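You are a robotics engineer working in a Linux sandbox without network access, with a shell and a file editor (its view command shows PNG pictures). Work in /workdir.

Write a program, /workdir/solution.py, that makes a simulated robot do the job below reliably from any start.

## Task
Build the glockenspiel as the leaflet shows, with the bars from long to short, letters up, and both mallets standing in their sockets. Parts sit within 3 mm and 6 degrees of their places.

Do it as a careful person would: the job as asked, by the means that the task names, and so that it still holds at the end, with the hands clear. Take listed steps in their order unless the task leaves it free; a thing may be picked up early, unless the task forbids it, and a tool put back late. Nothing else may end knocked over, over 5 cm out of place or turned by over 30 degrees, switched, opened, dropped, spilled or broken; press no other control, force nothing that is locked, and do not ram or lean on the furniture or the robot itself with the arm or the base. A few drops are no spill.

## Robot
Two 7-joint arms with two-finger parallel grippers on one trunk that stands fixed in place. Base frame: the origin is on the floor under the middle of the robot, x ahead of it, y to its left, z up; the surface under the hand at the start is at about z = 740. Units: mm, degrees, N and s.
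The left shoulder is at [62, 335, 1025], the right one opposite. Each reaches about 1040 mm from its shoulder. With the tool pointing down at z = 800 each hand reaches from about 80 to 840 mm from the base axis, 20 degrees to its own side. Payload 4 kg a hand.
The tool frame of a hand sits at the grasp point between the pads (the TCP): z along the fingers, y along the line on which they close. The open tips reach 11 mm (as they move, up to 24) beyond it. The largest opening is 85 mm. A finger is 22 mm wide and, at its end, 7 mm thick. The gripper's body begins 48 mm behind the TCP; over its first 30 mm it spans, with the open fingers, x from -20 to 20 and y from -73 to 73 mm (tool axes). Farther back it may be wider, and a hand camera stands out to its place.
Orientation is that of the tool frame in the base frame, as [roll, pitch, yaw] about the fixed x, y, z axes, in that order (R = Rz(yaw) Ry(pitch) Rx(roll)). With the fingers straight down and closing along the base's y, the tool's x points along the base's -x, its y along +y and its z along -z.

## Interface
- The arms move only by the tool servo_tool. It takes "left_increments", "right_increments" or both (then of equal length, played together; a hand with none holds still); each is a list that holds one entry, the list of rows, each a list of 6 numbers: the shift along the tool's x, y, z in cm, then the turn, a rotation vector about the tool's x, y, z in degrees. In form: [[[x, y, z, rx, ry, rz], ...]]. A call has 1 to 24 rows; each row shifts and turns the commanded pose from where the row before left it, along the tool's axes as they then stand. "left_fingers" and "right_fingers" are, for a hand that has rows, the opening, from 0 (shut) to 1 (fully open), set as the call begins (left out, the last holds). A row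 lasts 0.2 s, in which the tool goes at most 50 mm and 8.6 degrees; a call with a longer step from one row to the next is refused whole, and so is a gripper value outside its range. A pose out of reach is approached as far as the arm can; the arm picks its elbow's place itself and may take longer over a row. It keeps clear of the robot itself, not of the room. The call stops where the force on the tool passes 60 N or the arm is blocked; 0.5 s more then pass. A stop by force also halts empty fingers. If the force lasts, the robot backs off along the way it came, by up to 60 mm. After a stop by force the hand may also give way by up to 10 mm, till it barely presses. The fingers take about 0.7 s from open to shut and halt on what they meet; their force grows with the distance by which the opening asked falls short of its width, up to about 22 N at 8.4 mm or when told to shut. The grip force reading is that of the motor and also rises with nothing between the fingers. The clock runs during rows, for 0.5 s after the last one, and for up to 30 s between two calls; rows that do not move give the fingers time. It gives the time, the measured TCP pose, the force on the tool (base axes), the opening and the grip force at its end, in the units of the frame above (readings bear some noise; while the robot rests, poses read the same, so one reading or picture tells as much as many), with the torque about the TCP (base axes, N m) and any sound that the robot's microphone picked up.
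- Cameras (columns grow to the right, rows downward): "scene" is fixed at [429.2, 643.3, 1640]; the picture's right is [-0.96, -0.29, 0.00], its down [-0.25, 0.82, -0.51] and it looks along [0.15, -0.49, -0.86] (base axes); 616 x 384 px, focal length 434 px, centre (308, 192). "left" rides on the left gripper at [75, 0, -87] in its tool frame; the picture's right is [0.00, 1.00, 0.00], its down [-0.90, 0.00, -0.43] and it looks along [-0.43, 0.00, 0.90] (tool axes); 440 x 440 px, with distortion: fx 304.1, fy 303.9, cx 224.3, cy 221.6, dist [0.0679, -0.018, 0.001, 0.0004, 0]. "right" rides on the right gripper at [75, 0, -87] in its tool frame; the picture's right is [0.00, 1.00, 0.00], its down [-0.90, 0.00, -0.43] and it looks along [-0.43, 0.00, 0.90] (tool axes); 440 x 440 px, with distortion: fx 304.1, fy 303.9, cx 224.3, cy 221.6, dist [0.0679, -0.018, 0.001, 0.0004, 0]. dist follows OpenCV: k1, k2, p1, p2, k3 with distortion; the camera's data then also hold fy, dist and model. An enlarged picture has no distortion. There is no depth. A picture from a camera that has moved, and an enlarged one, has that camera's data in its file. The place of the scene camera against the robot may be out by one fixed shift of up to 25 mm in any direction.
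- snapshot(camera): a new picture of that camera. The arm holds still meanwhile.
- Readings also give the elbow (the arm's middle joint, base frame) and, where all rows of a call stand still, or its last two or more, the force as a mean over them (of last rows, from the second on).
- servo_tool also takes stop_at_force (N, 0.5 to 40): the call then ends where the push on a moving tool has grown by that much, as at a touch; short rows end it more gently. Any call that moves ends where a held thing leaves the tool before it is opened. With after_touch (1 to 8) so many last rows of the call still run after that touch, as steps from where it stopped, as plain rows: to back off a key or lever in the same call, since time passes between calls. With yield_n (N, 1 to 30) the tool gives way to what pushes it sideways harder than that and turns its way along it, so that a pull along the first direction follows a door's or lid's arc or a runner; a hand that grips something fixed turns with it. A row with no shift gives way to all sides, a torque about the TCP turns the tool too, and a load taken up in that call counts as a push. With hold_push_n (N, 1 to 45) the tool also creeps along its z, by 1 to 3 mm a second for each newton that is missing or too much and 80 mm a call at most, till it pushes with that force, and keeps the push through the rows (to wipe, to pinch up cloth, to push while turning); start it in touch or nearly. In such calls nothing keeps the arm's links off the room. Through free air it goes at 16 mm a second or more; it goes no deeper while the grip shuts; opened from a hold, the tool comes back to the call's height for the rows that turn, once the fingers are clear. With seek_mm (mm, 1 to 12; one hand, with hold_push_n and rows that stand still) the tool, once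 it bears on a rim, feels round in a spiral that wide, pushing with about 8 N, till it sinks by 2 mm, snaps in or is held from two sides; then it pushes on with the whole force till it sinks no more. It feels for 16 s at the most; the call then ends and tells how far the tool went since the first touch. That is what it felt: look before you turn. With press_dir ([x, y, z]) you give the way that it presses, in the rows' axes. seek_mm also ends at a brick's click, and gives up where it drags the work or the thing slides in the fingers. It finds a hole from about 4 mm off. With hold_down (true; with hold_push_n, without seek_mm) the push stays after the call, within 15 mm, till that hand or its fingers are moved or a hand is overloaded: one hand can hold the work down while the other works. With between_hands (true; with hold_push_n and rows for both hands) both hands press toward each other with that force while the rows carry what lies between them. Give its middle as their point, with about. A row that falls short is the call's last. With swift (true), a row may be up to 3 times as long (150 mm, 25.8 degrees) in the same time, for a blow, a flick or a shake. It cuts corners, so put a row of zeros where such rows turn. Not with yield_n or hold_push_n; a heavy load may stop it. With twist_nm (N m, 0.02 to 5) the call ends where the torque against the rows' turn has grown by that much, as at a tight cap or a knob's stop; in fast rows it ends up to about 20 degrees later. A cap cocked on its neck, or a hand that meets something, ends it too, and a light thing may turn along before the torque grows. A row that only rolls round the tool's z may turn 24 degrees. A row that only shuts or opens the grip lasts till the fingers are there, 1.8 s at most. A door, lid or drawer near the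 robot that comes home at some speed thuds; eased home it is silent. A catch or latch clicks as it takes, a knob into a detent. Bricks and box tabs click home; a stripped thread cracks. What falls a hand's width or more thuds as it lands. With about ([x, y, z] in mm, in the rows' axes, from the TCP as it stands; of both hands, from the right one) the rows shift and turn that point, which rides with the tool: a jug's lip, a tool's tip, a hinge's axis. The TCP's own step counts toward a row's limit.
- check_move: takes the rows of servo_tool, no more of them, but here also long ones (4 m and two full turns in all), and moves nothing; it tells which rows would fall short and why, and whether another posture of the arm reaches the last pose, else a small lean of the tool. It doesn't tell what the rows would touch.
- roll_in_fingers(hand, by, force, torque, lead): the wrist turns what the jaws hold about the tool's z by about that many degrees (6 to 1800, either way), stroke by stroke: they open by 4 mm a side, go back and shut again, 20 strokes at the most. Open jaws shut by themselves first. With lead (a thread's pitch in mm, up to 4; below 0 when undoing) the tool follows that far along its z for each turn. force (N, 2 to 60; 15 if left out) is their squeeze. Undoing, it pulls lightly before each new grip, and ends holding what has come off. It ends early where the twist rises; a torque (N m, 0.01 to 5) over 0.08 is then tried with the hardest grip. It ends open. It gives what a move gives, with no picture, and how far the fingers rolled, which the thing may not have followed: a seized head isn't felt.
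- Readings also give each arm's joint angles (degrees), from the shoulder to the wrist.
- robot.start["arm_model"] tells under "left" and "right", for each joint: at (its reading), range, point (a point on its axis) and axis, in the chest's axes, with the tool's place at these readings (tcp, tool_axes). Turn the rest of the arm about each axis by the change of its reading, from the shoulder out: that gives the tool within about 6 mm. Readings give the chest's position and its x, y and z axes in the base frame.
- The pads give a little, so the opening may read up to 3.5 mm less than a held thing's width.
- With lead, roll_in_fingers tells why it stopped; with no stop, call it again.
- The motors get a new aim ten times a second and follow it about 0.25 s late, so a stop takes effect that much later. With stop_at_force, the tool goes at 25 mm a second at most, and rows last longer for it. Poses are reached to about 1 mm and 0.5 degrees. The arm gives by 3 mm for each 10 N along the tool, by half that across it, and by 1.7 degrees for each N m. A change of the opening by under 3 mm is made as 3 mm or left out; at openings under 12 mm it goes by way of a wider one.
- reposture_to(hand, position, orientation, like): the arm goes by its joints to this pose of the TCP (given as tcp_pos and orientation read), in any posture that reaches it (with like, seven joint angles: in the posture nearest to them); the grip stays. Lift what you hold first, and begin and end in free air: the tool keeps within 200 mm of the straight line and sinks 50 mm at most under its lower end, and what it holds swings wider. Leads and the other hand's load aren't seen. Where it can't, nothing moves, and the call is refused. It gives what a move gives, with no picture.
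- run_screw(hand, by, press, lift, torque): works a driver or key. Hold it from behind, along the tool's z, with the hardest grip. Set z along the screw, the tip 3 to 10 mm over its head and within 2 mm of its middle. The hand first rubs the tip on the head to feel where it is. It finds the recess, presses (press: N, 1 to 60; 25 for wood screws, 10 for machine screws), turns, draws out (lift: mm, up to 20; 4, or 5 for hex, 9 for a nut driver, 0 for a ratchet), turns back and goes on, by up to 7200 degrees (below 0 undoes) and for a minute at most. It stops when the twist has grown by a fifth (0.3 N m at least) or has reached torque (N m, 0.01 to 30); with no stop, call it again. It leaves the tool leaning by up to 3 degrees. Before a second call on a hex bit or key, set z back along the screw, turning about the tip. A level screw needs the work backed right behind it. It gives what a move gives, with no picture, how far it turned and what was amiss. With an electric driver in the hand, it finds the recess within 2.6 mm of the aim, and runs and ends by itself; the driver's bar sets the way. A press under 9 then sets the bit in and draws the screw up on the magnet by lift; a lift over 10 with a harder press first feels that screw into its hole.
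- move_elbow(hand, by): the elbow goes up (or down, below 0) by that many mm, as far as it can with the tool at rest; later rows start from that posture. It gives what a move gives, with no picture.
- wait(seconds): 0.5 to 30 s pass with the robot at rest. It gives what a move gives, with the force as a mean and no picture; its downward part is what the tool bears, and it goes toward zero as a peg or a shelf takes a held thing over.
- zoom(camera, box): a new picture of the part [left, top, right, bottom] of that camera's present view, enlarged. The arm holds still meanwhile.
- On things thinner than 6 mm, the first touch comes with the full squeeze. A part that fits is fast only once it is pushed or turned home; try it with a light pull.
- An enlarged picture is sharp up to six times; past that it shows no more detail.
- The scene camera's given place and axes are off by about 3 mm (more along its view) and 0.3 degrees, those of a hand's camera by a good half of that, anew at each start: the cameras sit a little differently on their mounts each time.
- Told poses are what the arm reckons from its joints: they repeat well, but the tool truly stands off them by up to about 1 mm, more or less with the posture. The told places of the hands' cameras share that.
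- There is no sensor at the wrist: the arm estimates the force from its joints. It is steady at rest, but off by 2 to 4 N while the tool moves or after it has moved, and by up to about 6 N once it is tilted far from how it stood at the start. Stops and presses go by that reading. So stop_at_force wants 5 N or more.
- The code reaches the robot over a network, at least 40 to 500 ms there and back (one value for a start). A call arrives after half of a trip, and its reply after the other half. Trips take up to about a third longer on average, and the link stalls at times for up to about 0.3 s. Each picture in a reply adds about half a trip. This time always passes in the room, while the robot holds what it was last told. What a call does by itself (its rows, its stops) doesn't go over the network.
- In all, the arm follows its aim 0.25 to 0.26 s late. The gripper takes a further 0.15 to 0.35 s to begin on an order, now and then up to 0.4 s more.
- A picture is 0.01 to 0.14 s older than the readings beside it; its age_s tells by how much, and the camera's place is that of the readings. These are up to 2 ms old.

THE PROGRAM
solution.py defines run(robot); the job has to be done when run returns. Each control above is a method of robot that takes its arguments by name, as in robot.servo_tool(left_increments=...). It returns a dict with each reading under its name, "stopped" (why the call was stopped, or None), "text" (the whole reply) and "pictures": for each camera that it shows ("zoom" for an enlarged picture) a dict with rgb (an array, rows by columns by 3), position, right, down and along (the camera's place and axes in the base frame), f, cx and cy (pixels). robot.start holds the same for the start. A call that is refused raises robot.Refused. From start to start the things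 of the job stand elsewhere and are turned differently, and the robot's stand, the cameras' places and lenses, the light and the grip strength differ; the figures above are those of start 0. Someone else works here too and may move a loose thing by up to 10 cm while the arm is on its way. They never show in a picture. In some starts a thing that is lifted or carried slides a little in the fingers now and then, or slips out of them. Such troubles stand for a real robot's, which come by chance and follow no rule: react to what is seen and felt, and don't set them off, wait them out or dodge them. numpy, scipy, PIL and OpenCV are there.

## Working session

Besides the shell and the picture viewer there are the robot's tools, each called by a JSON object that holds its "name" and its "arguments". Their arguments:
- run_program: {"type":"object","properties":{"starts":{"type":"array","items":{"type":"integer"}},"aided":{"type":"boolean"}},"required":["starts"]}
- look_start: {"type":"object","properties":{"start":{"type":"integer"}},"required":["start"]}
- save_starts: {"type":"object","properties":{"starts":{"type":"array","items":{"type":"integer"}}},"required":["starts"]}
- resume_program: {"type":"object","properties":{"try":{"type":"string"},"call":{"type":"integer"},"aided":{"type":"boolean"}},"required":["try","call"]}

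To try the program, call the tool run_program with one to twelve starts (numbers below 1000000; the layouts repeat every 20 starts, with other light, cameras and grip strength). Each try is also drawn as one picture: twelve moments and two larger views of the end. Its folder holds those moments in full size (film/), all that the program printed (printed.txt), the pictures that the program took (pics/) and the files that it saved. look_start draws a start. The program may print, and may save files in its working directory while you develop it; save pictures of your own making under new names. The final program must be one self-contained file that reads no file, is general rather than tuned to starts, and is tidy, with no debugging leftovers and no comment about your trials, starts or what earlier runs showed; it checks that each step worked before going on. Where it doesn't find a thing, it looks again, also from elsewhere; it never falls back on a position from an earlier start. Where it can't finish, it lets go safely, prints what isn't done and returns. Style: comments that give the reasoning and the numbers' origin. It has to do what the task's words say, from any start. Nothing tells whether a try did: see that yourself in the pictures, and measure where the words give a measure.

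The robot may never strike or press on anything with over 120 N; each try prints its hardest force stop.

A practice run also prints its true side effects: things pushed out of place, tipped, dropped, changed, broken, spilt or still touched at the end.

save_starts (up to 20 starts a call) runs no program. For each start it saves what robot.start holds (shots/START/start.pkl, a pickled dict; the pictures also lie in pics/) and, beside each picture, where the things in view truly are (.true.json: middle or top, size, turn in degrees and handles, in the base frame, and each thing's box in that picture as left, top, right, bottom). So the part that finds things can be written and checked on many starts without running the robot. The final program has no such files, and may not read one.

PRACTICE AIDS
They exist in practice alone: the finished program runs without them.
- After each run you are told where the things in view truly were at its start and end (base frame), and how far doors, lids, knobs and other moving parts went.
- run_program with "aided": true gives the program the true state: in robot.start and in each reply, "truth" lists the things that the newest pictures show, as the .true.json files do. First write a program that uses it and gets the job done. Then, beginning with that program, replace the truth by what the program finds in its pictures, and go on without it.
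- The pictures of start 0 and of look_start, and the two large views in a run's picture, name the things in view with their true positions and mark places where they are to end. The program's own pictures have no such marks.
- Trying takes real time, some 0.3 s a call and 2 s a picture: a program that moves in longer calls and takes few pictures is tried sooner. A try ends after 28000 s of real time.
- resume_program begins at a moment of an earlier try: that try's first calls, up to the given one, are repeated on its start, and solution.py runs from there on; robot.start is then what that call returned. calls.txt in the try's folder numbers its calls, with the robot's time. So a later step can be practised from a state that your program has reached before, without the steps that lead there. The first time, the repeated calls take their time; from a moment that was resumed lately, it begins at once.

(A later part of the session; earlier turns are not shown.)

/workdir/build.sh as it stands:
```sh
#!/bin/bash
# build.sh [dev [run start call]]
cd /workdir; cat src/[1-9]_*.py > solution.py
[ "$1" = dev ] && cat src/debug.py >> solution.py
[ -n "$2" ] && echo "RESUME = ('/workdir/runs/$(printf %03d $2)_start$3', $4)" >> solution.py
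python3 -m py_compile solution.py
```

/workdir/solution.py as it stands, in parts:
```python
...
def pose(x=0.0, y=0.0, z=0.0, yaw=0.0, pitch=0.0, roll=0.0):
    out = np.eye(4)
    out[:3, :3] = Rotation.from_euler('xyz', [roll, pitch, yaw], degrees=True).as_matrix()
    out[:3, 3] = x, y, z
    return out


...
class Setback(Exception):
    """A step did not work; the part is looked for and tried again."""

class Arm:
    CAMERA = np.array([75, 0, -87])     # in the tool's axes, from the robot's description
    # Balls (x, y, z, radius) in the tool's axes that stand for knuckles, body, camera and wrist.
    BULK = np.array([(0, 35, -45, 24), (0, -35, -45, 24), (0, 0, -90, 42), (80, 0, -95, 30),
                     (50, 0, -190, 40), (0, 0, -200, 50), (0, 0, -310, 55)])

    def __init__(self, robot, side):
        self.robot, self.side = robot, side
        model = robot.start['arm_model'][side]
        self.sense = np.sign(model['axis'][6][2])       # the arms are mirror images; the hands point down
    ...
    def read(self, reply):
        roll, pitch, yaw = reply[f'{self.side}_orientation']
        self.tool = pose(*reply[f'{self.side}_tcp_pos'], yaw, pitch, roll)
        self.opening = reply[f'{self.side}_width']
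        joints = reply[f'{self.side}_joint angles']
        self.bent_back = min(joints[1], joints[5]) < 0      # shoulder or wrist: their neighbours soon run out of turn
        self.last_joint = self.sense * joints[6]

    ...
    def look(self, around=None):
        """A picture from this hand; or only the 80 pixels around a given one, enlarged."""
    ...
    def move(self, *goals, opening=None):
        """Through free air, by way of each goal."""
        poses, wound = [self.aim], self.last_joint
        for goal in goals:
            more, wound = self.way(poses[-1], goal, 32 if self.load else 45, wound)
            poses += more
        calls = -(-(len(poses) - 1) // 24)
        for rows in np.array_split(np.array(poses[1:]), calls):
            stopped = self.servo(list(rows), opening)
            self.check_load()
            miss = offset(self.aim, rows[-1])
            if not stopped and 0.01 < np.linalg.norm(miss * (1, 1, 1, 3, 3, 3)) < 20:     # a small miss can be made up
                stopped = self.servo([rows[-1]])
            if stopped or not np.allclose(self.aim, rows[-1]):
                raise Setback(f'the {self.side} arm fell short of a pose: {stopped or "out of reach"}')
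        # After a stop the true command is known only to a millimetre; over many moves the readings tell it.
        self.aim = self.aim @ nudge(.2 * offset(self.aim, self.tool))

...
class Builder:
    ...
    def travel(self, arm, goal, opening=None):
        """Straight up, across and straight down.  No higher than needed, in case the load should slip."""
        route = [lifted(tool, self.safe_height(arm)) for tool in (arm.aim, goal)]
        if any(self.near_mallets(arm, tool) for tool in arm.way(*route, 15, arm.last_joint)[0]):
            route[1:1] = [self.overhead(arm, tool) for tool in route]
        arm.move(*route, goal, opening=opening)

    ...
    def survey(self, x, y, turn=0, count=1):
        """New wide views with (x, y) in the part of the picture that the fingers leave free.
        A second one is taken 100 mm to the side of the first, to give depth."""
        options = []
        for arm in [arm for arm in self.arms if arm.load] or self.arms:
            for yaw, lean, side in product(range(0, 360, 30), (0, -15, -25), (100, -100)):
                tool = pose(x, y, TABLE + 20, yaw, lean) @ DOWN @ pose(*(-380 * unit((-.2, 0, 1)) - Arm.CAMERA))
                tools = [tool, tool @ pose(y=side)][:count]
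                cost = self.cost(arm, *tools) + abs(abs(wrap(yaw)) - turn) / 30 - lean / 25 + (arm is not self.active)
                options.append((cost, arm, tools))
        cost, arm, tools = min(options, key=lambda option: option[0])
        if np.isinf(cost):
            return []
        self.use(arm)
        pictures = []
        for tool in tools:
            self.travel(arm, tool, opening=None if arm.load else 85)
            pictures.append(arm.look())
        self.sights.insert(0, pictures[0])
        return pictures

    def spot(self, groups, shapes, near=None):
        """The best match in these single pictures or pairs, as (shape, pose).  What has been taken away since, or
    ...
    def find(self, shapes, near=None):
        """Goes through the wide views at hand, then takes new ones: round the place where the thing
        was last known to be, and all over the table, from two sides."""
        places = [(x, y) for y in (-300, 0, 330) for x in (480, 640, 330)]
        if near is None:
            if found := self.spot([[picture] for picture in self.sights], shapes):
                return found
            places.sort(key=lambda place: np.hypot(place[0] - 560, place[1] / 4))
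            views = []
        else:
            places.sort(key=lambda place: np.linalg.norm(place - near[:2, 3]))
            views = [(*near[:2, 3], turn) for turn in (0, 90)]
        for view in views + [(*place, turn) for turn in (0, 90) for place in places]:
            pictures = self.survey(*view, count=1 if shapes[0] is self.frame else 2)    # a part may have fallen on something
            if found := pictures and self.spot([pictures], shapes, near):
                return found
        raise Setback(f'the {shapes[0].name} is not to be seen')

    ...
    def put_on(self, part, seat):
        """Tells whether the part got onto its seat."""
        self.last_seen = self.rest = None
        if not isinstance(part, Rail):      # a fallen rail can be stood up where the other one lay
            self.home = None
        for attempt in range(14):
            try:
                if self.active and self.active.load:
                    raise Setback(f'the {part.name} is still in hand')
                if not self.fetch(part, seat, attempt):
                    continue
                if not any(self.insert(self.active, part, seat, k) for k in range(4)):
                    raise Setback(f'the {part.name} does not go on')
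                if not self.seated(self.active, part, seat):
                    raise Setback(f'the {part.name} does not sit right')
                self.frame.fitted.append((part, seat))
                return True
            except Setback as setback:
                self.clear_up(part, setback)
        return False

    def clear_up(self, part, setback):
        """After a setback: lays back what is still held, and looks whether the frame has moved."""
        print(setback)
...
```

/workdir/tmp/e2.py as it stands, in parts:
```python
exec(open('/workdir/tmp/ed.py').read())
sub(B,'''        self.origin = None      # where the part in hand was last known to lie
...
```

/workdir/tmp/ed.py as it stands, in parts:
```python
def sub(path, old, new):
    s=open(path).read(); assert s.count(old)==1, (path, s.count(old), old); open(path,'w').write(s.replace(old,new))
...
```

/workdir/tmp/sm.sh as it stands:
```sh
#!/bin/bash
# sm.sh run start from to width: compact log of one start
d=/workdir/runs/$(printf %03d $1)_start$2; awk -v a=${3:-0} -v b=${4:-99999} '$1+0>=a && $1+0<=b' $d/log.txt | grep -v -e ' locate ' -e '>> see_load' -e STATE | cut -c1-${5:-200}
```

View /workdir/tmp/a.png

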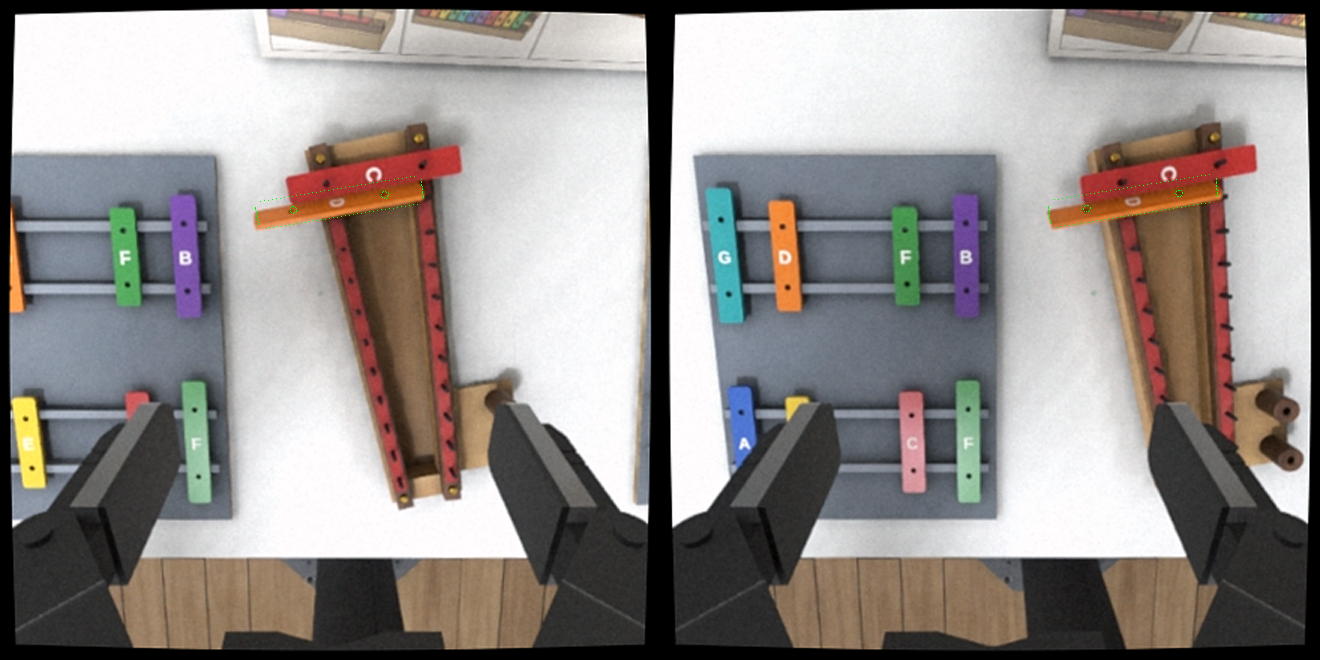

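```bash
cd /workdir && cat tmp/ed.py && cat > tmp/e1.py <<'EOF'
exec(open('/workdir/tmp/ed.py').read())
sub(A, '''class Arm:
    CAMERA''', '''class FellShort(Setback):
    """An arm did not get to a pose."""


class Arm:
    CAMERA''')
sub(A, "raise Setback(f'the {self.side} arm fell short", "raise FellShort(f'the {self.side} arm fell short")
sub(B, '''        pictures = []
        for tool in tools:
            self.travel(arm, tool, opening=None if arm.load else 85)
            pictures.append(arm.look())
''', '''        pictures = []
        for tool in tools:
            try:
                self.travel(arm, tool, opening=None if arm.load else 85)
            except FellShort:       # the view from where the hand got to is of use as well
                pass
            pictures.append(arm.look())
''')
sub(B, "raise Setback(f'the {shapes[0].name} is not to be seen')", "raise Missing(f'the {shapes[0].name} is not to be seen')")
sub(A, '''class Arm:
    CAMERA''', '''class Missing(Setback):
    """The whole table has been searched in vain."""


class Arm:
    CAMERA''')
sub(B, '''        for attempt in range(14):
            try:''', '''        searches = 0
        for attempt in range(14):
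            try:''')
sub(B, '''                self.clear_up(part, setback)
        return False''', '''                self.clear_up(part, setback)
                searches += isinstance(setback, Missing)
                if searches == 2:
                    break
        return False''')
EOF
python3 tmp/e1.py && ./build.sh dev && tail -3 solution.py | cut -c1-100
```

```text
def sub(path, old, new):
    s=open(path).read(); assert s.count(old)==1, (path, s.count(old), old); open(path,'w').write(s.replace(old,new))
def between(path, a, b, new):
    s=open(path).read(); i=s.index(a); j=s.index(b,i); open(path,'w').write(s[:i]+new+s[j:])
P,V,A,B,D=['/workdir/src/%s.py'%n for n in('1_parts','2_vision','3_arm','4_build','debug')]
    try: _run(robot)
    except Exception: _log(_tb.format_exc()); _bi.print(_tb.format_exc()[-150:])
    _pk.dump(_FITS, open('fits.pkl', 'wb')); _pk.dump(_ST.get('states'), open('states.pkl', 'wb')); 
```

{"name": "run_program", "arguments": {"starts": [7,9,10,11,13,15,16,17]}}

```text
start 7: the program ran to its end; ended at 914 s after 573 calls; force stops 0; side effects: none; picture: runs/019_start7/film.png
truly, at the start (base frame, mm): glockenspiel frame middle [504.0, -47.0, 763.0], turned -36.0 degrees; pin rail middle [468.0, -329.0, 768.0], turned -7.0 degrees; pin rail middle [498.0, -373.0, 768.0], turned -8.0 degrees; long red chime bar middle [598.0, 271.0, 756.0], turned -90.0 degrees; long orange chime bar middle [434.0, 271.0, 756.0], turned -90.0 degrees; long yellow chime bar middle [430.0, -260.0, 756.0], turned -98.0 degrees; long green chime bar middle [434.0, 171.0, 756.0], turned -90.0 degrees; teal chime bar middle [598.0, 371.0, 756.0], turned -90.0 degrees; blue chime bar middle [434.0, 371.0, 756.0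], turned -90.0 degrees; purple chime bar middle [598.0, 171.0, 756.0], turned -90.0 degrees; short red chime bar middle [434.0, 221.0, 756.0], turned -90.0 degrees; short orange chime bar middle [598.0, 321.0, 756.0], turned -90.0 degrees; short yellow chime bar middle [434.0, 321.0, 756.0], turned -90.0 degrees; short green chime bar middle [598.0, 221.0, 756.0], turned -90.0 degrees; wooden mallet middle [488.0, -424.0, 757.0], turned -98.0 degrees; wooden mallet middle [482.0, -469.0, 757.0], turned -98.0 degrees
truly, at the end (base frame, mm): glockenspiel frame middle [497.0, -51.0, 763.0], turned -39.0 degrees; pin rail middle [458.0, -99.0, 784.0], turned 140.0 degrees; pin rail middle [494.0, -53.0, 784.0], turned 134.0 degrees; long red chime bar middle [387.0, 7.0, 786.0], turned -38.0 degrees; long orange chime bar middle [404.0, -10.0, 786.0], turned -39.0 degrees; long yellow chime bar middle [422.0, -26.0, 786.0], turned -39.0 degrees; long green chime bar middle [440.0, -43.0, 786.0], turned -39.0 degrees; teal chime bar middle [458.0, -59.0, 786.0], turned -39.0 degrees; blue chime bar middle [476.0, -77.0, 786.0], turned -38.0 degrees; purple chime bar middle [494.0, -93.0, 786.0], turned -38.0 degrees; short red chime bar middle [512.0, -110.0, 786.0], turned -37.0 degrees; short orange chime bar middle [530.0, -126.0, 786.0], turned -36.0 degrees; short yellow chime bar middle [549.0, -143.0, 786.0], turned -37.0 degrees; short green chime bar middle [567.0, -160.0, 786.0], turned -36.0 degrees; wooden mallet middle [488.0, -424.0, 757.0], turned -98.0 degrees; wooden mallet middle [482.0, -469.0, 757.0], turned -98.0 degrees
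the 80 mm green bar does not go on
the frame is not to be seen
the fingers missed the 80 mm green bar
the fingers missed the 80 mm green bar
the fingers missed the 80 mm green bar
the fingers missed the 80 mm green bar
something is in the way of the fingers at the 80 mm green bar
the fingers missed the 80 mm green bar
the fingers missed the 80 mm green bar
the fingers missed the 80 mm green bar
something is in the way of the fingers at the 80 mm green bar
the fingers missed the 80 mm green bar
the fingers missed the 80 mm green bar
the fingers missed the 80 mm green bar
Not put on: 80 mm green bar, mallet, mallet

start 9: the program ran to its end; ended at 358 s after 163 calls; force stops 0; side effects: none; picture: runs/019_start9/film.png
truly, at the start (base frame, mm): glockenspiel frame middle [394.0, -107.0, 763.0], turned 179.0 degrees; pin rail middle [401.0, -317.0, 768.0], turned 3.0 degrees; pin rail middle [403.0, -367.0, 768.0], turned 3.0 degrees; long red chime bar middle [500.0, 263.0, 756.0], turned -89.0 degrees; long orange chime bar middle [336.0, 259.0, 756.0], turned -89.0 degrees; long yellow chime bar middle [316.0, -268.0, 756.0], turned -87.0 degrees; long green chime bar middle [338.0, 159.0, 756.0], turned -89.0 degrees; teal chime bar middle [497.0, 363.0, 756.0], turned -89.0 degrees; blue chime bar middle [333.0, 359.0, 756.0], turned -89.0 degrees; purple chime bar middle [502.0, 163.0, 756.0], turned -89.0 degrees; short red chime bar middle [337.0, 209.0, 756.0], turned -89.0 degrees; short orange chime bar middle [498.0, 313.0, 756.0], turned -89.0 degrees; short yellow chime bar middle [335.0, 309.0, 756.0], turned -89.0 degrees; short green chime bar middle [501.0, 213.0, 756.0], turned -89.0 degrees; wooden mallet middle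 [403.0, -420.0, 757.0], turned -87.0 degrees; wooden mallet middle [405.0, -465.0, 757.0], turned -87.0 degrees
truly, at the end (base frame, mm): glockenspiel frame middle [403.0, -366.0, 787.0], turned -172.0 degrees; pin rail middle [381.0, -349.0, 761.0], turned 6.0 degrees; pin rail middle [399.0, -75.0, 754.0], turned 0.0 degrees; long red chime bar middle [500.0, 263.0, 756.0], turned -89.0 degrees; long orange chime bar middle [336.0, 259.0, 756.0], turned -89.0 degrees; long yellow chime bar middle [317.0, -268.0, 756.0], turned -87.0 degrees; long green chime bar middle [338.0, 159.0, 756.0], turned -89.0 degrees; teal chime bar middle [497.0, 363.0, 756.0], turned -89.0 degrees; blue chime bar middle [333.0, 359.0, 756.0], turned -89.0 degrees; purple chime bar middle [502.0, 163.0, 756.0], turned -89.0 degrees; short red chime bar middle [337.0, 209.0, 756.0], turned -89.0 degrees; short orange chime bar middle [498.0, 313.0, 756.0], turned -89.0 degrees; short yellow chime bar middle [335.0, 309.0, 756.0], turned -89.0 degrees; short green chime bar middle [501.0, 213.0, 756.0], turned -89.0 degrees; wooden mallet middle [404.0, -419.0, 757.0], turned -87.0 degrees; wooden mallet middle [405.0, -465.0, 757.0], turned -87.0 degrees
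the frame is not to be seen
the right arm fell short of a pose: out of reach
the pin rail is still in hand
the frame is not to be seen
Not put on: pin rail, pin rail, 130 mm red bar, 125 mm orange bar, 120 mm yellow bar, 115 mm green bar, 110 mm teal bar, 105 mm blue bar, 100 mm purple bar, 95 mm red bar, 90 mm orange bar, 85 mm yellow bar, 80 mm green bar, mallet, mallet

start 10: the program ran to its end; ended at 602 s after 367 calls; force stops 0; side effects: none; picture: runs/019_start10/film.png
truly, at the start (base frame, mm): glockenspiel frame middle [499.0, -63.0, 763.0], turned 96.0 degrees; pin rail middle [428.0, -324.0, 768.0], turned 1.0 degrees; pin rail middle [429.0, -374.0, 768.0], turned 1.0 degrees; long red chime bar middle [545.0, 261.0, 756.0], turned -88.0 degrees; long orange chime bar middle [381.0, 256.0, 756.0], turned -88.0 degrees; long yellow chime bar middle [344.0, -273.0, 756.0], turned -89.0 degrees; long green chime bar middle [384.0, 156.0, 756.0], turned -88.0 degrees; teal chime bar middle [542.0, 361.0, 756.0], turned -88.0 degrees; blue chime bar middle [378.0, 356.0, 756.0], turned -88.0 degrees; purple chime bar middle [548.0, 161.0, 756.0], turned -88.0 degrees; short red chime bar middle [382.0, 206.0, 756.0], turned -88.0 degrees; short orange chime bar middle [543.0, 311.0, 756.0], turned -88.0 degrees; short yellow chime bar middle [379.0, 306.0, 756.0], turned -88.0 degrees; short green chime bar middle [546.0, 211.0, 756.0], turned -88.0 degrees; wooden mallet middle [427.0, -426.0, 757.0], turned -89.0 degrees; wooden mallet middle [428.0, -471.0, 757.0], turned -89.0 degrees
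truly, at the end (base frame, mm): glockenspiel frame middle [498.0, -62.0, 763.0], turned 96.0 degrees; pin rail middle [549.0, -57.0, 784.0], turned 99.0 degrees; pin rail middle [492.0, -63.0, 784.0], turned 93.0 degrees; long red chime bar middle [534.0, -182.0, 786.0], turned 96.0 degrees; long orange chime bar middle [531.0, -157.0, 786.0], turned 96.0 degrees; long yellow chime bar middle [528.0, -134.0, 786.0], turned 96.0 degrees; long green chime bar middle [526.0, -109.0, 786.0], turned 96.0 degrees; teal chime bar middle [523.0, -84.0, 786.0], turned 96.0 degrees; blue chime bar middle [521.0, -60.0, 786.0], turned 96.0 degrees; purple chime bar middle [518.0, -36.0, 786.0], turned 97.0 degrees; short red chime bar middle [516.0, -10.0, 786.0], turned 96.0 degrees; short orange chime bar middle [514.0, 13.0, 786.0], turned 96.0 degrees; short yellow chime bar middle [511.0, 37.0, 786.0], turned 96.0 degrees; short green chime bar middle [508.0, 63.0, 786.0], turned 96.0 degrees; wooden mallet middle [430.0, 61.0, 834.0], turned 46.0 degrees; wooden mallet middle [434.0, 16.0, 834.0], turned 32.0 degrees
The glockenspiel is built.

start 11: the program ran to its end; ended at 596 s after 368 calls; force stops 0; side effects: none; picture: runs/019_start11/film.png
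truly, at the start (base frame, mm): glockenspiel frame middle [437.0, 47.0, 763.0], turned 120.0 degrees; pin rail middle [484.0, -219.0, 768.0], turned 176.0 degrees; pin rail middle [436.0, -273.0, 768.0], turned 0.0 degrees; long red chime bar middle [537.0, 368.0, 756.0], turned -93.0 degrees; long orange chime bar middle [373.0, 376.0, 756.0], turned -93.0 degrees; long yellow chime bar middle [355.0, -169.0, 756.0], turned -90.0 degrees; long green chime bar middle [368.0, 276.0, 756.0], turned -93.0 degrees; teal chime bar middle [542.0, 468.0, 756.0], turned -93.0 degrees; blue chime bar middle [378.0, 476.0, 756.0], turned -93.0 degrees; purple chime bar middle [532.0, 268.0, 756.0], turned -93.0 degrees; short red chime bar middle [371.0, 326.0, 756.0], turned -93.0 degrees; short orange chime bar middle [539.0, 418.0, 756.0], turned -93.0 degrees; short yellow chime bar middle [376.0, 426.0, 756.0], turned -93.0 degrees; short green chime bar middle [534.0, 318.0, 756.0], turned -93.0 degrees; wooden mallet middle [433.0, -325.0, 757.0], turned -90.0 degrees; wooden mallet middle [433.0, -370.0, 757.0], turned -90.0 degrees
truly, at the end (base frame, mm): glockenspiel frame middle [436.0, 47.0, 763.0], turned 120.0 degrees; pin rail middle [481.0, 73.0, 784.0], turned 123.0 degrees; pin rail middle [431.0, 44.0, 784.0], turned 117.0 degrees; long red chime bar middle [517.0, -49.0, 786.0], turned 120.0 degrees; long orange chime bar middle [505.0, -27.0, 786.0], turned 120.0 degrees; long yellow chime bar middle [493.0, -6.0, 786.0], turned 120.0 degrees; long green chime bar middle [480.0, 15.0, 786.0], turned 119.0 degrees; teal chime bar middle [468.0, 37.0, 786.0], turned 120.0 degrees; blue chime bar middle [456.0, 58.0, 786.0], turned 120.0 degrees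; purple chime bar middle [444.0, 79.0, 786.0], turned 120.0 degrees; short red chime bar middle [432.0, 101.0, 786.0], turned 119.0 degrees; short orange chime bar middle [419.0, 122.0, 786.0], turned 120.0 degrees; short yellow chime bar middle [408.0, 143.0, 786.0], turned 120.0 degrees; short green chime bar middle [395.0, 164.0, 786.0], turned 119.0 degrees; wooden mallet middle [324.0, 131.0, 834.0], turned 56.0 degrees; wooden mallet middle [344.0, 94.0, 834.0], turned 56.0 degrees
The glockenspiel is built.

start 13: the program ran to its end; ended at 1604 s after 689 calls; force stops 0; side effects: none; picture: runs/019_start13/film.png
truly, at the start (base frame, mm): glockenspiel frame middle [374.0, -63.0, 763.0], turned -121.0 degrees; pin rail middle [383.0, -325.0, 768.0], turned 0.0 degrees; pin rail middle [383.0, -375.0, 768.0], turned 0.0 degrees; long red chime bar middle [476.0, 269.0, 756.0], turned -87.0 degrees; long orange chime bar middle [312.0, 259.0, 756.0], turned -87.0 degrees; long yellow chime bar middle [301.0, -272.0, 756.0], turned -90.0 degrees; long green chime bar middle [318.0, 159.0, 756.0], turned -87.0 degrees; teal chime bar middle [470.0, 369.0, 756.0], turned -87.0 degrees; blue chime bar middle [306.0, 359.0, 756.0], turned -87.0 degrees; purple chime bar middle [482.0, 169.0, 756.0], turned -87.0 degrees; short red chime bar middle [315.0, 209.0, 756.0], turned -87.0 degrees; short orange chime bar middle [473.0, 319.0, 756.0], turned -87.0 degrees; short yellow chime bar middle [309.0, 309.0, 756.0], turned -87.0 degrees; short green chime bar middle [479.0, 219.0, 756.0], turned -87.0 degrees; wooden mallet middle [381.0, -427.0, 757.0], turned -90.0 degrees; wooden mallet middle [381.0, -472.0, 757.0], turned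 -90.0 degrees
truly, at the end (base frame, mm): glockenspiel frame middle [374.0, -61.0, 763.0], turned -121.0 degrees; pin rail middle [379.0, -64.0, 784.0], turned 56.0 degrees; pin rail middle [329.0, -34.0, 784.0], turned 62.0 degrees; long red chime bar middle [417.0, 56.0, 786.0], turned -121.0 degrees; long orange chime bar middle [405.0, 35.0, 786.0], turned -121.0 degrees; long yellow chime bar middle [392.0, 13.0, 786.0], turned -121.0 degrees; long green chime bar middle [380.0, -7.0, 786.0], turned -121.0 degrees; teal chime bar middle [367.0, -29.0, 786.0], turned -121.0 degrees; blue chime bar middle [354.0, -49.0, 786.0], turned -121.0 degrees; purple chime bar middle [342.0, -71.0, 786.0], turned -121.0 degrees; short red chime bar middle [329.0, -91.0, 786.0], turned -121.0 degrees; short orange chime bar middle [316.0, -112.0, 786.0], turned -121.0 degrees; short yellow chime bar middle [304.0, -133.0, 786.0], turned -120.0 degrees; short green chime bar middle [292.0, -155.0, 786.0], turned -120.0 degrees; wooden mallet middle [468.0, -103.0, 746.0], turned -30.0 degrees; wooden mallet middle [377.0, -160.0, 834.0], turned 11.0 degrees
the 105 mm blue bar slipped out of the fingers
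something is in the way of the fingers at the mallet
the mallet cannot be moved to a free spot
the mallet cannot be moved to a free spot
the mallet cannot be moved to a free spot
the mallet cannot be moved to a free spot
the mallet cannot be moved to a free spot
the mallet cannot be moved to a free spot
the mallet cannot be moved to a free spot
the mallet cannot be moved to a free spot
the mallet cannot be moved to a free spot
the mallet cannot be moved to a free spot
the mallet cannot be moved to a free spot
the mallet cannot be moved to a free spot
Not put on: mallet

start 15: the program ran to its end; ended at 698 s after 377 calls; force stops 0; side effects: none; picture: runs/019_start15/film.png
truly, at the start (base frame, mm): glockenspiel frame middle [572.0, -10.0, 763.0], turned -180.0 degrees; pin rail middle [550.0, -256.0, 768.0], turned 10.0 degrees; pin rail middle [559.0, -306.0, 768.0], turned 10.0 degrees; long red chime bar middle [648.0, 314.0, 756.0], turned -91.0 degrees; long orange chime bar middle [485.0, 318.0, 756.0], turned -91.0 degrees; long yellow chime bar middle [460.0, -219.0, 756.0], turned -80.0 degrees; long green chime bar middle [482.0, 218.0, 756.0], turned -91.0 degrees; teal chime bar middle [651.0, 414.0, 756.0], turned -91.0 degrees; blue chime bar middle [487.0, 418.0, 756.0], turned -91.0 degrees; purple chime bar middle [646.0, 214.0, 756.0], turned -91.0 degrees; short red chime bar middle [483.0, 268.0, 756.0], turned -91.0 degrees; short orange chime bar middle [650.0, 364.0, 756.0], turned -91.0 degrees; short yellow chime bar middle [486.0, 368.0, 756.0], turned -91.0 degrees; short green chime bar middle [647.0, 264.0, 756.0], turned -91.0 degrees; wooden mallet middle [566.0, -358.0, 757.0], turned -80.0 degrees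; wooden mallet middle [574.0, -402.0, 757.0], turned -80.0 degrees
truly, at the end (base frame, mm): glockenspiel frame middle [572.0, -9.0, 763.0], turned -180.0 degrees; pin rail middle [572.0, -16.0, 784.0], turned -3.0 degrees; pin rail middle [572.0, 42.0, 784.0], turned 3.0 degrees; blue chime bar middle [572.0, 13.0, 786.0], turned -180.0 degrees; purple chime bar middle [548.0, 13.0, 786.0], turned -179.0 degrees; short red chime bar middle [524.0, 13.0, 786.0], turned -180.0 degrees; short orange chime bar middle [499.0, 13.0, 786.0], turned 180.0 degrees; short yellow chime bar middle [475.0, 12.0, 786.0], turned -180.0 degrees; short green chime bar middle [450.0, 12.0, 786.0], turned 180.0 degrees; wooden mallet middle [489.0, -65.0, 834.0], turned -139.0 degrees; wooden mallet middle [443.0, -67.0, 834.0], turned -139.0 degrees; closet door middle [427.0, -716.0, 1056.0], slid to 880.0 (shut 0.0, open 880.0); chime bar board middle [566.0, 316.0, 747.0], turned -91.0 degrees; rail and mallet board middle [559.0, -303.0, 748.0], turned -80.0 degrees
truly, parts that move: closet door slides from 0 (shut) to 880 (open) mm: 880 at the start, 880 to 880 on the way, 880 at the end
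the 90 mm orange bar slipped out of the fingers
the 85 mm yellow bar slipped out of the fingers
The glockenspiel is built.

start 16: the program ran to its end; ended at 601 s after 344 calls; force stops 0; side effects: none; picture: runs/019_start16/film.png
truly, at the start (base frame, mm): glockenspiel frame middle [523.0, -27.0, 763.0], turned -154.0 degrees; pin rail middle [512.0, -301.0, 768.0], turned -6.0 degrees; pin rail middle [507.0, -351.0, 768.0], turned -6.0 degrees; long red chime bar middle [587.0, 265.0, 756.0], turned -90.0 degrees; long orange chime bar middle [423.0, 265.0, 756.0], turned -90.0 degrees; long yellow chime bar middle [436.0, -240.0, 756.0], turned -96.0 degrees; long green chime bar middle [423.0, 165.0, 756.0], turned -90.0 degrees; teal chime bar middle [587.0, 365.0, 756.0], turned -90.0 degrees; blue chime bar middle [423.0, 365.0, 756.0], turned -90.0 degrees; purple chime bar middle [587.0, 165.0, 756.0], turned -90.0 degrees; short red chime bar middle [423.0, 215.0, 756.0], turned -90.0 degrees; short orange chime bar middle [587.0, 315.0, 756.0], turned -90.0 degrees; short yellow chime bar middle [423.0, 315.0, 756.0], turned -90.0 degrees; short green chime bar middle [587.0, 215.0, 756.0], turned -90.0 degrees; wooden mallet middle [499.0, -403.0, 757.0], turned -96.0 degrees; wooden mallet middle [494.0, -447.0, 757.0], turned -96.0 degrees
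truly, at the end (base frame, mm): glockenspiel frame middle [524.0, -26.0, 763.0], turned -154.0 degrees; pin rail middle [501.0, 20.0, 784.0], turned 29.0 degrees; pin rail middle [527.0, -32.0, 784.0], turned 23.0 degrees; long red chime bar middle [625.0, 48.0, 786.0], turned -154.0 degrees; long orange chime bar middle [602.0, 37.0, 786.0], turned -154.0 degrees; long yellow chime bar middle [580.0, 27.0, 786.0], turned -154.0 degrees; long green chime bar middle [559.0, 15.0, 786.0], turned -154.0 degrees; teal chime bar middle [537.0, 5.0, 786.0], turned -154.0 degrees; blue chime bar middle [514.0, -7.0, 786.0], turned -154.0 degrees; purple chime bar middle [492.0, -17.0, 786.0], turned -154.0 degrees; short red chime bar middle [471.0, -28.0, 786.0], turned -154.0 degrees; short orange chime bar middle [448.0, -39.0, 786.0], turned -154.0 degrees; short yellow chime bar middle [426.0, -49.0, 786.0], turned -155.0 degrees; short green chime bar middle [404.0, -60.0, 786.0], turned -154.0 degrees; wooden mallet middle [472.0, -111.0, 834.0], turned -143.0 degrees; wooden mallet middle [430.0, -131.0, 834.0], turned -143.0 degrees
The glockenspiel is built.

start 17: the program ran to its end; ended at 1083 s after 576 calls; force stops 0; side effects: none; picture: runs/019_start17/film.png
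truly, at the start (base frame, mm): glockenspiel frame middle [485.0, 106.0, 763.0], turned 1.0 degrees; pin rail middle [434.0, -193.0, 768.0], turned -170.0 degrees; pin rail middle [461.0, -255.0, 768.0], turned 6.0 degrees; long red chime bar middle [527.0, 362.0, 756.0], turned -93.0 degrees; long orange chime bar middle [363.0, 370.0, 756.0], turned -93.0 degrees; long yellow chime bar middle [368.0, -161.0, 756.0], turned -84.0 degrees; long green chime bar middle [358.0, 270.0, 756.0], turned -93.0 degrees; teal chime bar middle [531.0, 462.0, 756.0], turned -93.0 degrees; blue chime bar middle [367.0, 470.0, 756.0], turned -93.0 degrees; purple chime bar middle [522.0, 262.0, 756.0], turned -93.0 degrees; short red chime bar middle [361.0, 320.0, 756.0], turned -93.0 degrees; short orange chime bar middle [529.0, 412.0, 756.0], turned -93.0 degrees; short yellow chime bar middle [365.0, 420.0, 756.0], turned -93.0 degrees; short green chime bar middle [524.0, 312.0, 756.0], turned -93.0 degrees; wooden mallet middle [464.0, -307.0, 757.0], turned -84.0 degrees; wooden mallet middle [468.0, -352.0, 757.0], turned -84.0 degrees
truly, at the end (base frame, mm): glockenspiel frame middle [485.0, 106.0, 763.0], turned 1.0 degrees; pin rail middle [485.0, 112.0, 784.0], turned -2.0 degrees; pin rail middle [486.0, 54.0, 784.0], turned 4.0 degrees; long red chime bar middle [363.0, 80.0, 786.0], turned 1.0 degrees; long orange chime bar middle [388.0, 81.0, 786.0], turned 1.0 degrees; long yellow chime bar middle [412.0, 81.0, 786.0], turned 1.0 degrees; long green chime bar middle [436.0, 82.0, 786.0], turned 1.0 degrees; teal chime bar middle [461.0, 82.0, 786.0], turned 1.0 degrees; blue chime bar middle [486.0, 83.0, 786.0], turned 1.0 degrees; purple chime bar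 middle [510.0, 83.0, 786.0], turned 1.0 degrees; short red chime bar middle [535.0, 84.0, 786.0], turned 1.0 degrees; short orange chime bar middle [558.0, 84.0, 786.0], turned 1.0 degrees; short yellow chime bar middle [584.0, 84.0, 786.0], turned 1.0 degrees; short green chime bar middle [608.0, 85.0, 786.0], turned 1.0 degrees; wooden mallet middle [612.0, 165.0, 834.0], turned -93.0 degrees; wooden mallet middle [567.0, 164.0, 834.0], turned -92.0 degrees
the mallet slipped out of the fingers
the mallet does not sit right
the mallet is not to be seen
the mallet is not to be seen
Not put on: mallet
```

```bash
cd /workdir && tmp/sm.sh 19 9 0 200 210 | head -90
```

```text
    0 >> park left
    5 servo 1 move l 20 [469.0 460.2 1000.6|179.9 -0.1 -43.0] lag [-0.87 0.54 -0.60 -0.10 0.10 -0.10] w 85.3 F [1.3, -0.5, -0.4] q [-43, 22, -36, 91, 14, 70, 47] ey 445  
    5 >> park right
    9 servo 2 move r 20 [470.1 -460.5 1000.0|-179.8 -0.2 43.1] lag [-0.27 0.43 0.00 0.20 0.20 0.01] w 85.3 F [-0.5, 1.2, 0.9] q [-22, 19, -6, 91, 2, 69, 58] ey -388  
    9 >> find  
    9 >> put_on pin rail 
    9 >> find  
    9 >> plan pin rail   
    9    plan right [0.0 0.0 26.1|180.0 0.0 0.0]
    9 >> inspect right pin rail  
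   34 servo 3 move r 8 [433.2 -364.7 929.9|179.9 0.0 2.4] lag [-0.57 -0.25 0.15 -0.10 0.00 -0.04] w 27.5 F [0.3, -1.3, 0.8] q [-6, 17, -1, 109, 0, 53, 7] ey -350  
   34 look 1 right [433.2 -364.7 929.9|179.9 0.0 2.4] 27.5
   34   fit 1 inspect pin rail q=0.85 [404.8 -367.0 749.4|-0.0 0.0 2.4] moved [-0.29 0.36 -4.65 -0.00 0.00 0.07]
   34   fit 1 inspect pin rail q=0.65 [429.4 -366.0 749.2|-0.0 -0.0 2.4] moved [-1.48 -0.92 -4.78 -0.00 -0.00 0.06]
   34   fit 1 inspect pin rail q=0.40 [380.6 -368.1 749.7|-0.0 -0.0 2.4] moved [-1.73 0.53 -4.31 -0.00 -0.00 0.05]
   34 >> pick right pin rail  
   34 >> seize right pin rail  
   36 servo 5 move r 3 [404.5 -366.7 807.3|179.9 0.1 2.4] lag [-0.33 -0.36 0.10 -0.10 -0.10 0.03] w 27.5 F [0.9, -0.1, 1.6] q [-7, 28, -1, 123, 1, 28, 7] ey -359  
   38 servo 6 follow r 6 [405.5 -367.4 785.0|179.9 0.1 2.4] lag [0.64 0.38 0.40 -0.10 -0.10 0.03] w 27.5 F [-0.4, -0.8, 1.2] q [-7, 31, -1, 124, 1, 23, 7] ey -362  
   40 servo 7 follow r 7 [405.4 -367.2 775.3|179.9 0.1 2.4] lag [0.55 0.18 0.10 -0.10 -0.10 0.03] w 27.5 F [0.5, -0.6, 1.4] q [-6, 33, 0, 124, 1, 21, 7] ey -363  
   41 servo 8 grip r 1 [405.2 -367.2 775.3|179.9 0.1 2.4] lag [0.35 0.17 0.10 -0.10 -0.10 0.03] w 14.1 F [0.5, -0.7, 1.2] q [-6, 33, 0, 124, 1, 21, 7] ey -363  
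   42 servo 9 move r 2 [405.4 -367.4 821.1|179.9 0.0 2.4] lag [0.54 0.38 -0.70 -0.10 -0.00 0.03] w 14.1 F [0.5, -0.8, -0.5] q [-7, 26, -1, 122, 1, 30, 7] ey -359  
   42 look 2 right [405.4 -367.4 821.1|179.9 0.0 2.4] 14.1
   42   fit 2 see_load pin rail q=0.93 [404.7 -367.9 796.0|-0.1 -0.8 2.5] moved [0.18 0.22 -0.19 0.01 -0.70 0.07]
   42    held [-0.7 0.4 25.1|-180.0 0.8 -0.1] mount [0.00 0.00 0.00]
   42 >> insert right pin rail  
   46 servo 11 move r 12 [445.5 -87.6 904.5|-179.8 0.9 -4.6] lag [-0.08 -0.51 0.47 0.21 -0.10 -0.24] w 14.1 F [0.5, -2.4, -0.1] q [29, 28, -2, 96, 0, 55, -37] ey -235  
   46 look 3 right [445.5 -87.6 904.5|-179.8 0.9 -4.6] 14.1
   46   fit 3 see_load pin rail q=0.93 [444.5 -87.7 879.7|0.2 0.1 -4.6] moved [0.12 0.26 0.30 0.01 -0.03 -0.07]
   46    held [-0.6 0.2 24.8|-180.0 0.8 0.0] mount [0.00 -0.38 0.00]
   46   fit 3 see_frame frame q=0.93 [395.2 -82.3 737.2|0.0 0.0 178.5] moved [-0.49 -0.48 -2.81 0.00 0.00 -0.45]
   46 >> thread right  
   47 servo 13 move r 4 [395.9 -111.3 821.5|179.8 2.1 -4.7] lag [-0.08 0.20 0.20 -0.18 0.03 -0.01] w 14.1 F [0.7, -0.8, 0.2] q [29, 32, -3, 111, 0, 38, -37] ey -224  
   48 servo 14 follow r 1 [395.9 -111.4 818.1|179.8 2.1 -4.7] lag [-0.06 0.30 0.60 -0.18 0.03 -0.01] w 14.1 F [0.0, -0.7, 0.2] q [29, 32, -2, 111, 0, 38, -37] ey -223  
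   49 servo 15 follow r 1 [396.1 -111.5 816.3|179.8 2.1 -4.7] lag [0.11 0.55 0.40 -0.18 0.03 -0.01] w 14.1 F [0.4, -0.8, 0.9] q [29, 32, -2, 111, 0, 37, -37] ey -222  
   50 servo 16 follow r 1 [396.5 -109.7 814.2|179.8 2.1 -4.7] lag [0.43 -1.07 0.49 -0.18 0.03 -0.01] w 14.1 F [-0.7, -1.6, 0.6] q [30, 32, -2, 111, 0, 37, -37] ey -219  
   51 servo 17 follow r 1 [396.2 -111.4 814.0|179.8 2.1 -4.7] lag [0.47 -0.05 0.68 -0.18 0.03 -0.01] w 14.1 F [-0.4, -0.7, 0.7] q [29, 32, -2, 111, 0, 37, -37] ey -220  
   56 servo 18 follow r 24 [396.2 -111.2 806.9|-179.8 1.7 -5.1] lag [0.60 0.60 -0.07 0.22 0.08 0.04] w 14.1 F [1.3, -0.6, 1.5] q [30, 33, -2, 112, 0, 35, -38] ey -219  
   61 servo 19 follow r 18 [395.8 -111.1 805.3|-179.8 0.6 -4.9] lag [0.65 -0.32 -1.04 0.23 0.13 0.19] w 14.1 F [0.9, -2.0, 0.5] q [31, 33, -2, 113, 1, 33, -38] ey -215  
   64 servo 20 follow r 13 [396.0 -110.8 794.6|-179.9 0.6 -5.0] lag [0.72 -0.63 -5.60 0.13 0.23 0.29] w 14.1 F [0.8, -1.1, 1.6] q [31, 34, -2, 113, 1, 32, -38] ey -212 stopped in row 13 (right hand): the force 
   64 look 4 right [396.0 -110.8 794.6|-179.9 0.6 -5.0] 14.1
   64   fit 4 see_load pin rail q=0.93 [395.0 -110.9 769.9|0.1 -0.6 -4.8] moved [0.46 -0.02 0.12 0.01 -0.35 0.21]
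   64    held [-0.8 0.3 24.7|-180.0 1.2 -0.2] mount [0.00 -0.38 0.00]
   64 << thread False
   66 servo 22 move r 2 [395.6 -111.0 839.8|179.9 0.9 -5.0] lag [-0.38 0.23 -0.19 -0.07 -0.11 0.29] w 14.1 F [1.1, -1.1, -1.5] q [30, 29, -2, 111, 1, 40, -38] ey -229  
   66 << insert False
   66 >> insert right pin rail  
   68 servo 23 move r 5 [446.0 -86.9 902.1|179.9 0.9 -5.0] lag [-0.23 0.34 0.29 -0.06 0.27 0.07] w 14.1 F [-0.1, -0.7, -0.3] q [30, 29, -2, 96, 0, 55, -37] ey -232  
   68 look 5 right [446.0 -86.9 902.1|179.9 0.9 -5.0] 14.1
   68   fit 5 see_load pin rail q=0.93 [445.1 -86.8 877.6|-0.1 -0.2 -4.8] moved [0.28 -0.17 0.16 0.01 0.08 -0.02]
   68    held [-0.5 -0.1 24.6|-180.0 1.1 -0.2] mount [0.00 -0.38 0.00]
   68   fit 5 see_frame frame q=0.93 [395.3 -81.2 736.9|0.0 0.0 178.4] moved [-0.08 0.06 -3.05 0.00 0.00 -0.10]
   68 >> thread right  
   69 servo 25 move r 4 [395.2 -110.6 820.8|179.9 2.4 -5.0] lag [-0.77 0.33 0.41 -0.05 -0.00 -0.01] w 14.1 F [1.0, -0.2, 1.1] q [30, 32, -2, 111, 0, 38, -37] ey -223  
   70 servo 26 follow r 1 [395.6 -110.6 817.9|179.9 2.4 -5.0] lag [-0.37 0.30 0.29 -0.05 -0.00 -0.01] w 14.1 F [0.8, -0.1, 1.0] q [30, 32, -2, 111, 0, 38, -37] ey -220  
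   71 servo 27 follow r 1 [395.9 -110.2 815.6|179.9 2.4 -5.0] lag [-0.29 0.02 0.59 -0.05 -0.00 -0.01] w 14.1 F [-0.3, -0.2, 1.0] q [30, 32, -2, 111, 0, 38, -37] ey -221  
   72 servo 28 follow r 1 [396.0 -110.4 814.7|179.9 2.4 -5.0] lag [-0.28 0.15 -0.51 -0.05 -0.00 -0.01] w 14.1 F [0.1, -0.2, 1.3] q [30, 32, -2, 111, 0, 37, -37] ey -219  
   77 servo 29 follow r 24 [396.3 -110.0 806.5|179.9 2.3 -5.1] lag [0.17 0.58 -0.19 -0.06 -0.25 -0.26] w 14.1 F [0.2, -1.8, 0.0] q [30, 33, -2, 111, 0, 36, -37] ey -217  
   82 servo 30 follow r 18 [396.4 -110.3 804.8|179.9 1.2 -5.0] lag [0.75 0.01 -1.07 -0.05 -0.20 -0.01] w 14.1 F [-0.5, -1.3, 1.4] q [31, 33, -1, 112, 0, 34, -38] ey -214  
   85 servo 31 follow r 13 [396.3 -110.4 794.6|179.9 0.9 -5.1] lag [0.52 0.13 -6.12 -0.05 0.20 0.09] w 14.1 F [0.0, -1.3, 1.8] q [31, 34, -1, 113, 0, 32, -38] ey -209 stopped in row 12 (right hand): the force o
   85 look 6 right [396.3 -110.4 794.6|179.9 0.9 -5.1] 14.1
   85   fit 6 see_load pin rail q=0.95 [395.1 -110.7 769.8|-0.0 0.4 -4.8] moved [-0.29 0.07 0.72 0.02 0.60 0.08]
   85    held [-0.8 0.4 24.8|-179.9 0.5 -0.3] mount [0.00 -0.38 0.00]
   85 << thread False
   86 servo 33 move r 2 [395.8 -110.4 839.6|179.9 0.9 -5.2] lag [-0.50 0.04 0.01 -0.05 0.16 0.19] w 14.1 F [-0.5, 0.2, -1.0] q [31, 29, -1, 111, 0, 40, -38] ey -227  
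   86 << insert False
   86 >> insert right pin rail  
   88 servo 34 move r 5 [446.1 -85.9 902.1|179.8 0.5 -5.1] lag [0.04 0.26 0.18 -0.13 -0.01 0.01] w 14.1 F [0.2, -1.8, 0.0] q [31, 28, -1, 96, 0, 55, -37] ey -229  
   88 look 7 right [446.1 -85.9 902.1|179.8 0.5 -5.1] 14.1
   88   fit 7 see_load pin rail q=0.93 [445.5 -86.2 877.2|-0.1 -0.3 -4.9] moved [0.36 0.06 0.96 0.01 -0.28 -0.06]
   88    held [-0.4 0.3 24.9|-179.9 0.8 -0.2] mount [0.00 -0.38 0.00]
   88   fit 7 see_frame frame q=1.00 [395.1 -80.8 736.9|0.0 -0.0 178.4] moved [0.19 -0.41 -3.12 0.00 -0.00 0.00]
   88 >> thread right  
   90 servo 36 move r 4 [395.5 -109.6 820.5|179.9 2.2 -5.2] lag [-0.12 0.09 0.95 -0.01 -0.12 0.17] w 14.1 F [0.5, -0.5, 0.9] q [30, 32, -2, 111, 0, 38, -37] ey -221  
   90 servo 37 follow r 1 [395.4 -109.7 818.4|179.9 2.2 -5.2] lag [-0.24 0.20 0.05 -0.01 -0.12 0.17] w 14.1 F [-0.2, -0.4, 0.8] q [30, 32, -2, 111, 0, 38, -37] ey -220  
   91 servo 38 follow r 1 [396.0 -108.9 816.6|179.9 2.2 -5.2] lag [0.13 -0.34 -0.16 -0.01 -0.12 0.17] w 14.1 F [0.4, -0.7, 0.9] q [30, 32, -2, 111, 0, 38, -37] ey -219  
   92 servo 39 follow r 1 [396.2 -108.9 814.4|179.9 2.1 -5.2] lag [0.45 -0.47 0.02 -0.01 -0.02 0.17] w 14.1 F [0.6, -0.9, 1.2] q [30, 32, -2, 111, 0, 37, -37] ey -218  
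   98 servo 40 follow r 24 [395.9 -108.4 807.1|179.8 2.0 -5.1] lag [0.26 -0.08 -0.53 -0.13 -0.27 -0.28] w 14.1 F [-0.3, -0.9, 1.6] q [31, 33, -1, 111, 0, 36, -37] ey -213  
  102 servo 41 follow r 18 [395.9 -108.8 805.3|-179.9 1.1 -5.2] lag [0.77 -0.54 -1.31 0.18 -0.42 0.17] w 14.1 F [-1.6, 0.2, 1.6] q [31, 33, -1, 112, 0, 34, -38] ey -213  
  104 servo 42 follow r 13 [395.8 -108.9 802.2|-179.9 1.0 -5.1] lag [0.47 -0.42 -13.46 0.18 -0.22 0.07] w 14.1 F [-0.7, 0.7, 1.6] q [31, 33, -1, 113, 0, 33, -38] ey -212 stopped in row 7 (right hand): the force
  104 look 8 right [395.8 -108.9 802.2|-179.9 1.0 -5.1] 14.1
  104   fit 8 see_load pin rail q=0.94 [395.3 -108.9 778.2|0.2 1.2 -5.1] moved [-0.31 0.22 -0.09 0.01 0.98 -0.21]
  104    held [-0.1 0.1 24.0|-179.9 -0.2 0.0] mount [0.00 -0.38 0.00]
  104 << thread False
  106 servo 44 move r 2 [395.6 -109.0 847.7|-179.9 0.8 -5.1] lag [-0.20 0.12 -0.50 0.18 -0.11 0.07] w 14.1 F [0.2, -0.6, -3.8] q [31, 28, -1, 110, 0, 41, -38] ey -229  
  106 << insert False
  106 >> insert right pin rail  
  107 servo 45 move r 5 [445.2 -85.6 901.3|179.8 -0.5 -4.7] lag [0.28 0.61 0.05 -0.12 0.30 -0.12] w 14.1 F [0.2, -1.0, -3.4] q [32, 28, 0, 97, 1, 53, -38] ey -229  
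  107 look 9 right [445.2 -85.6 901.3|179.8 -0.5 -4.7] 14.1
  107   fit 9 see_load pin rail q=0.94 [445.0 -85.8 876.9|-0.1 -0.3 -4.7] moved [0.26 -0.02 0.61 0.01 -0.00 0.03]
```

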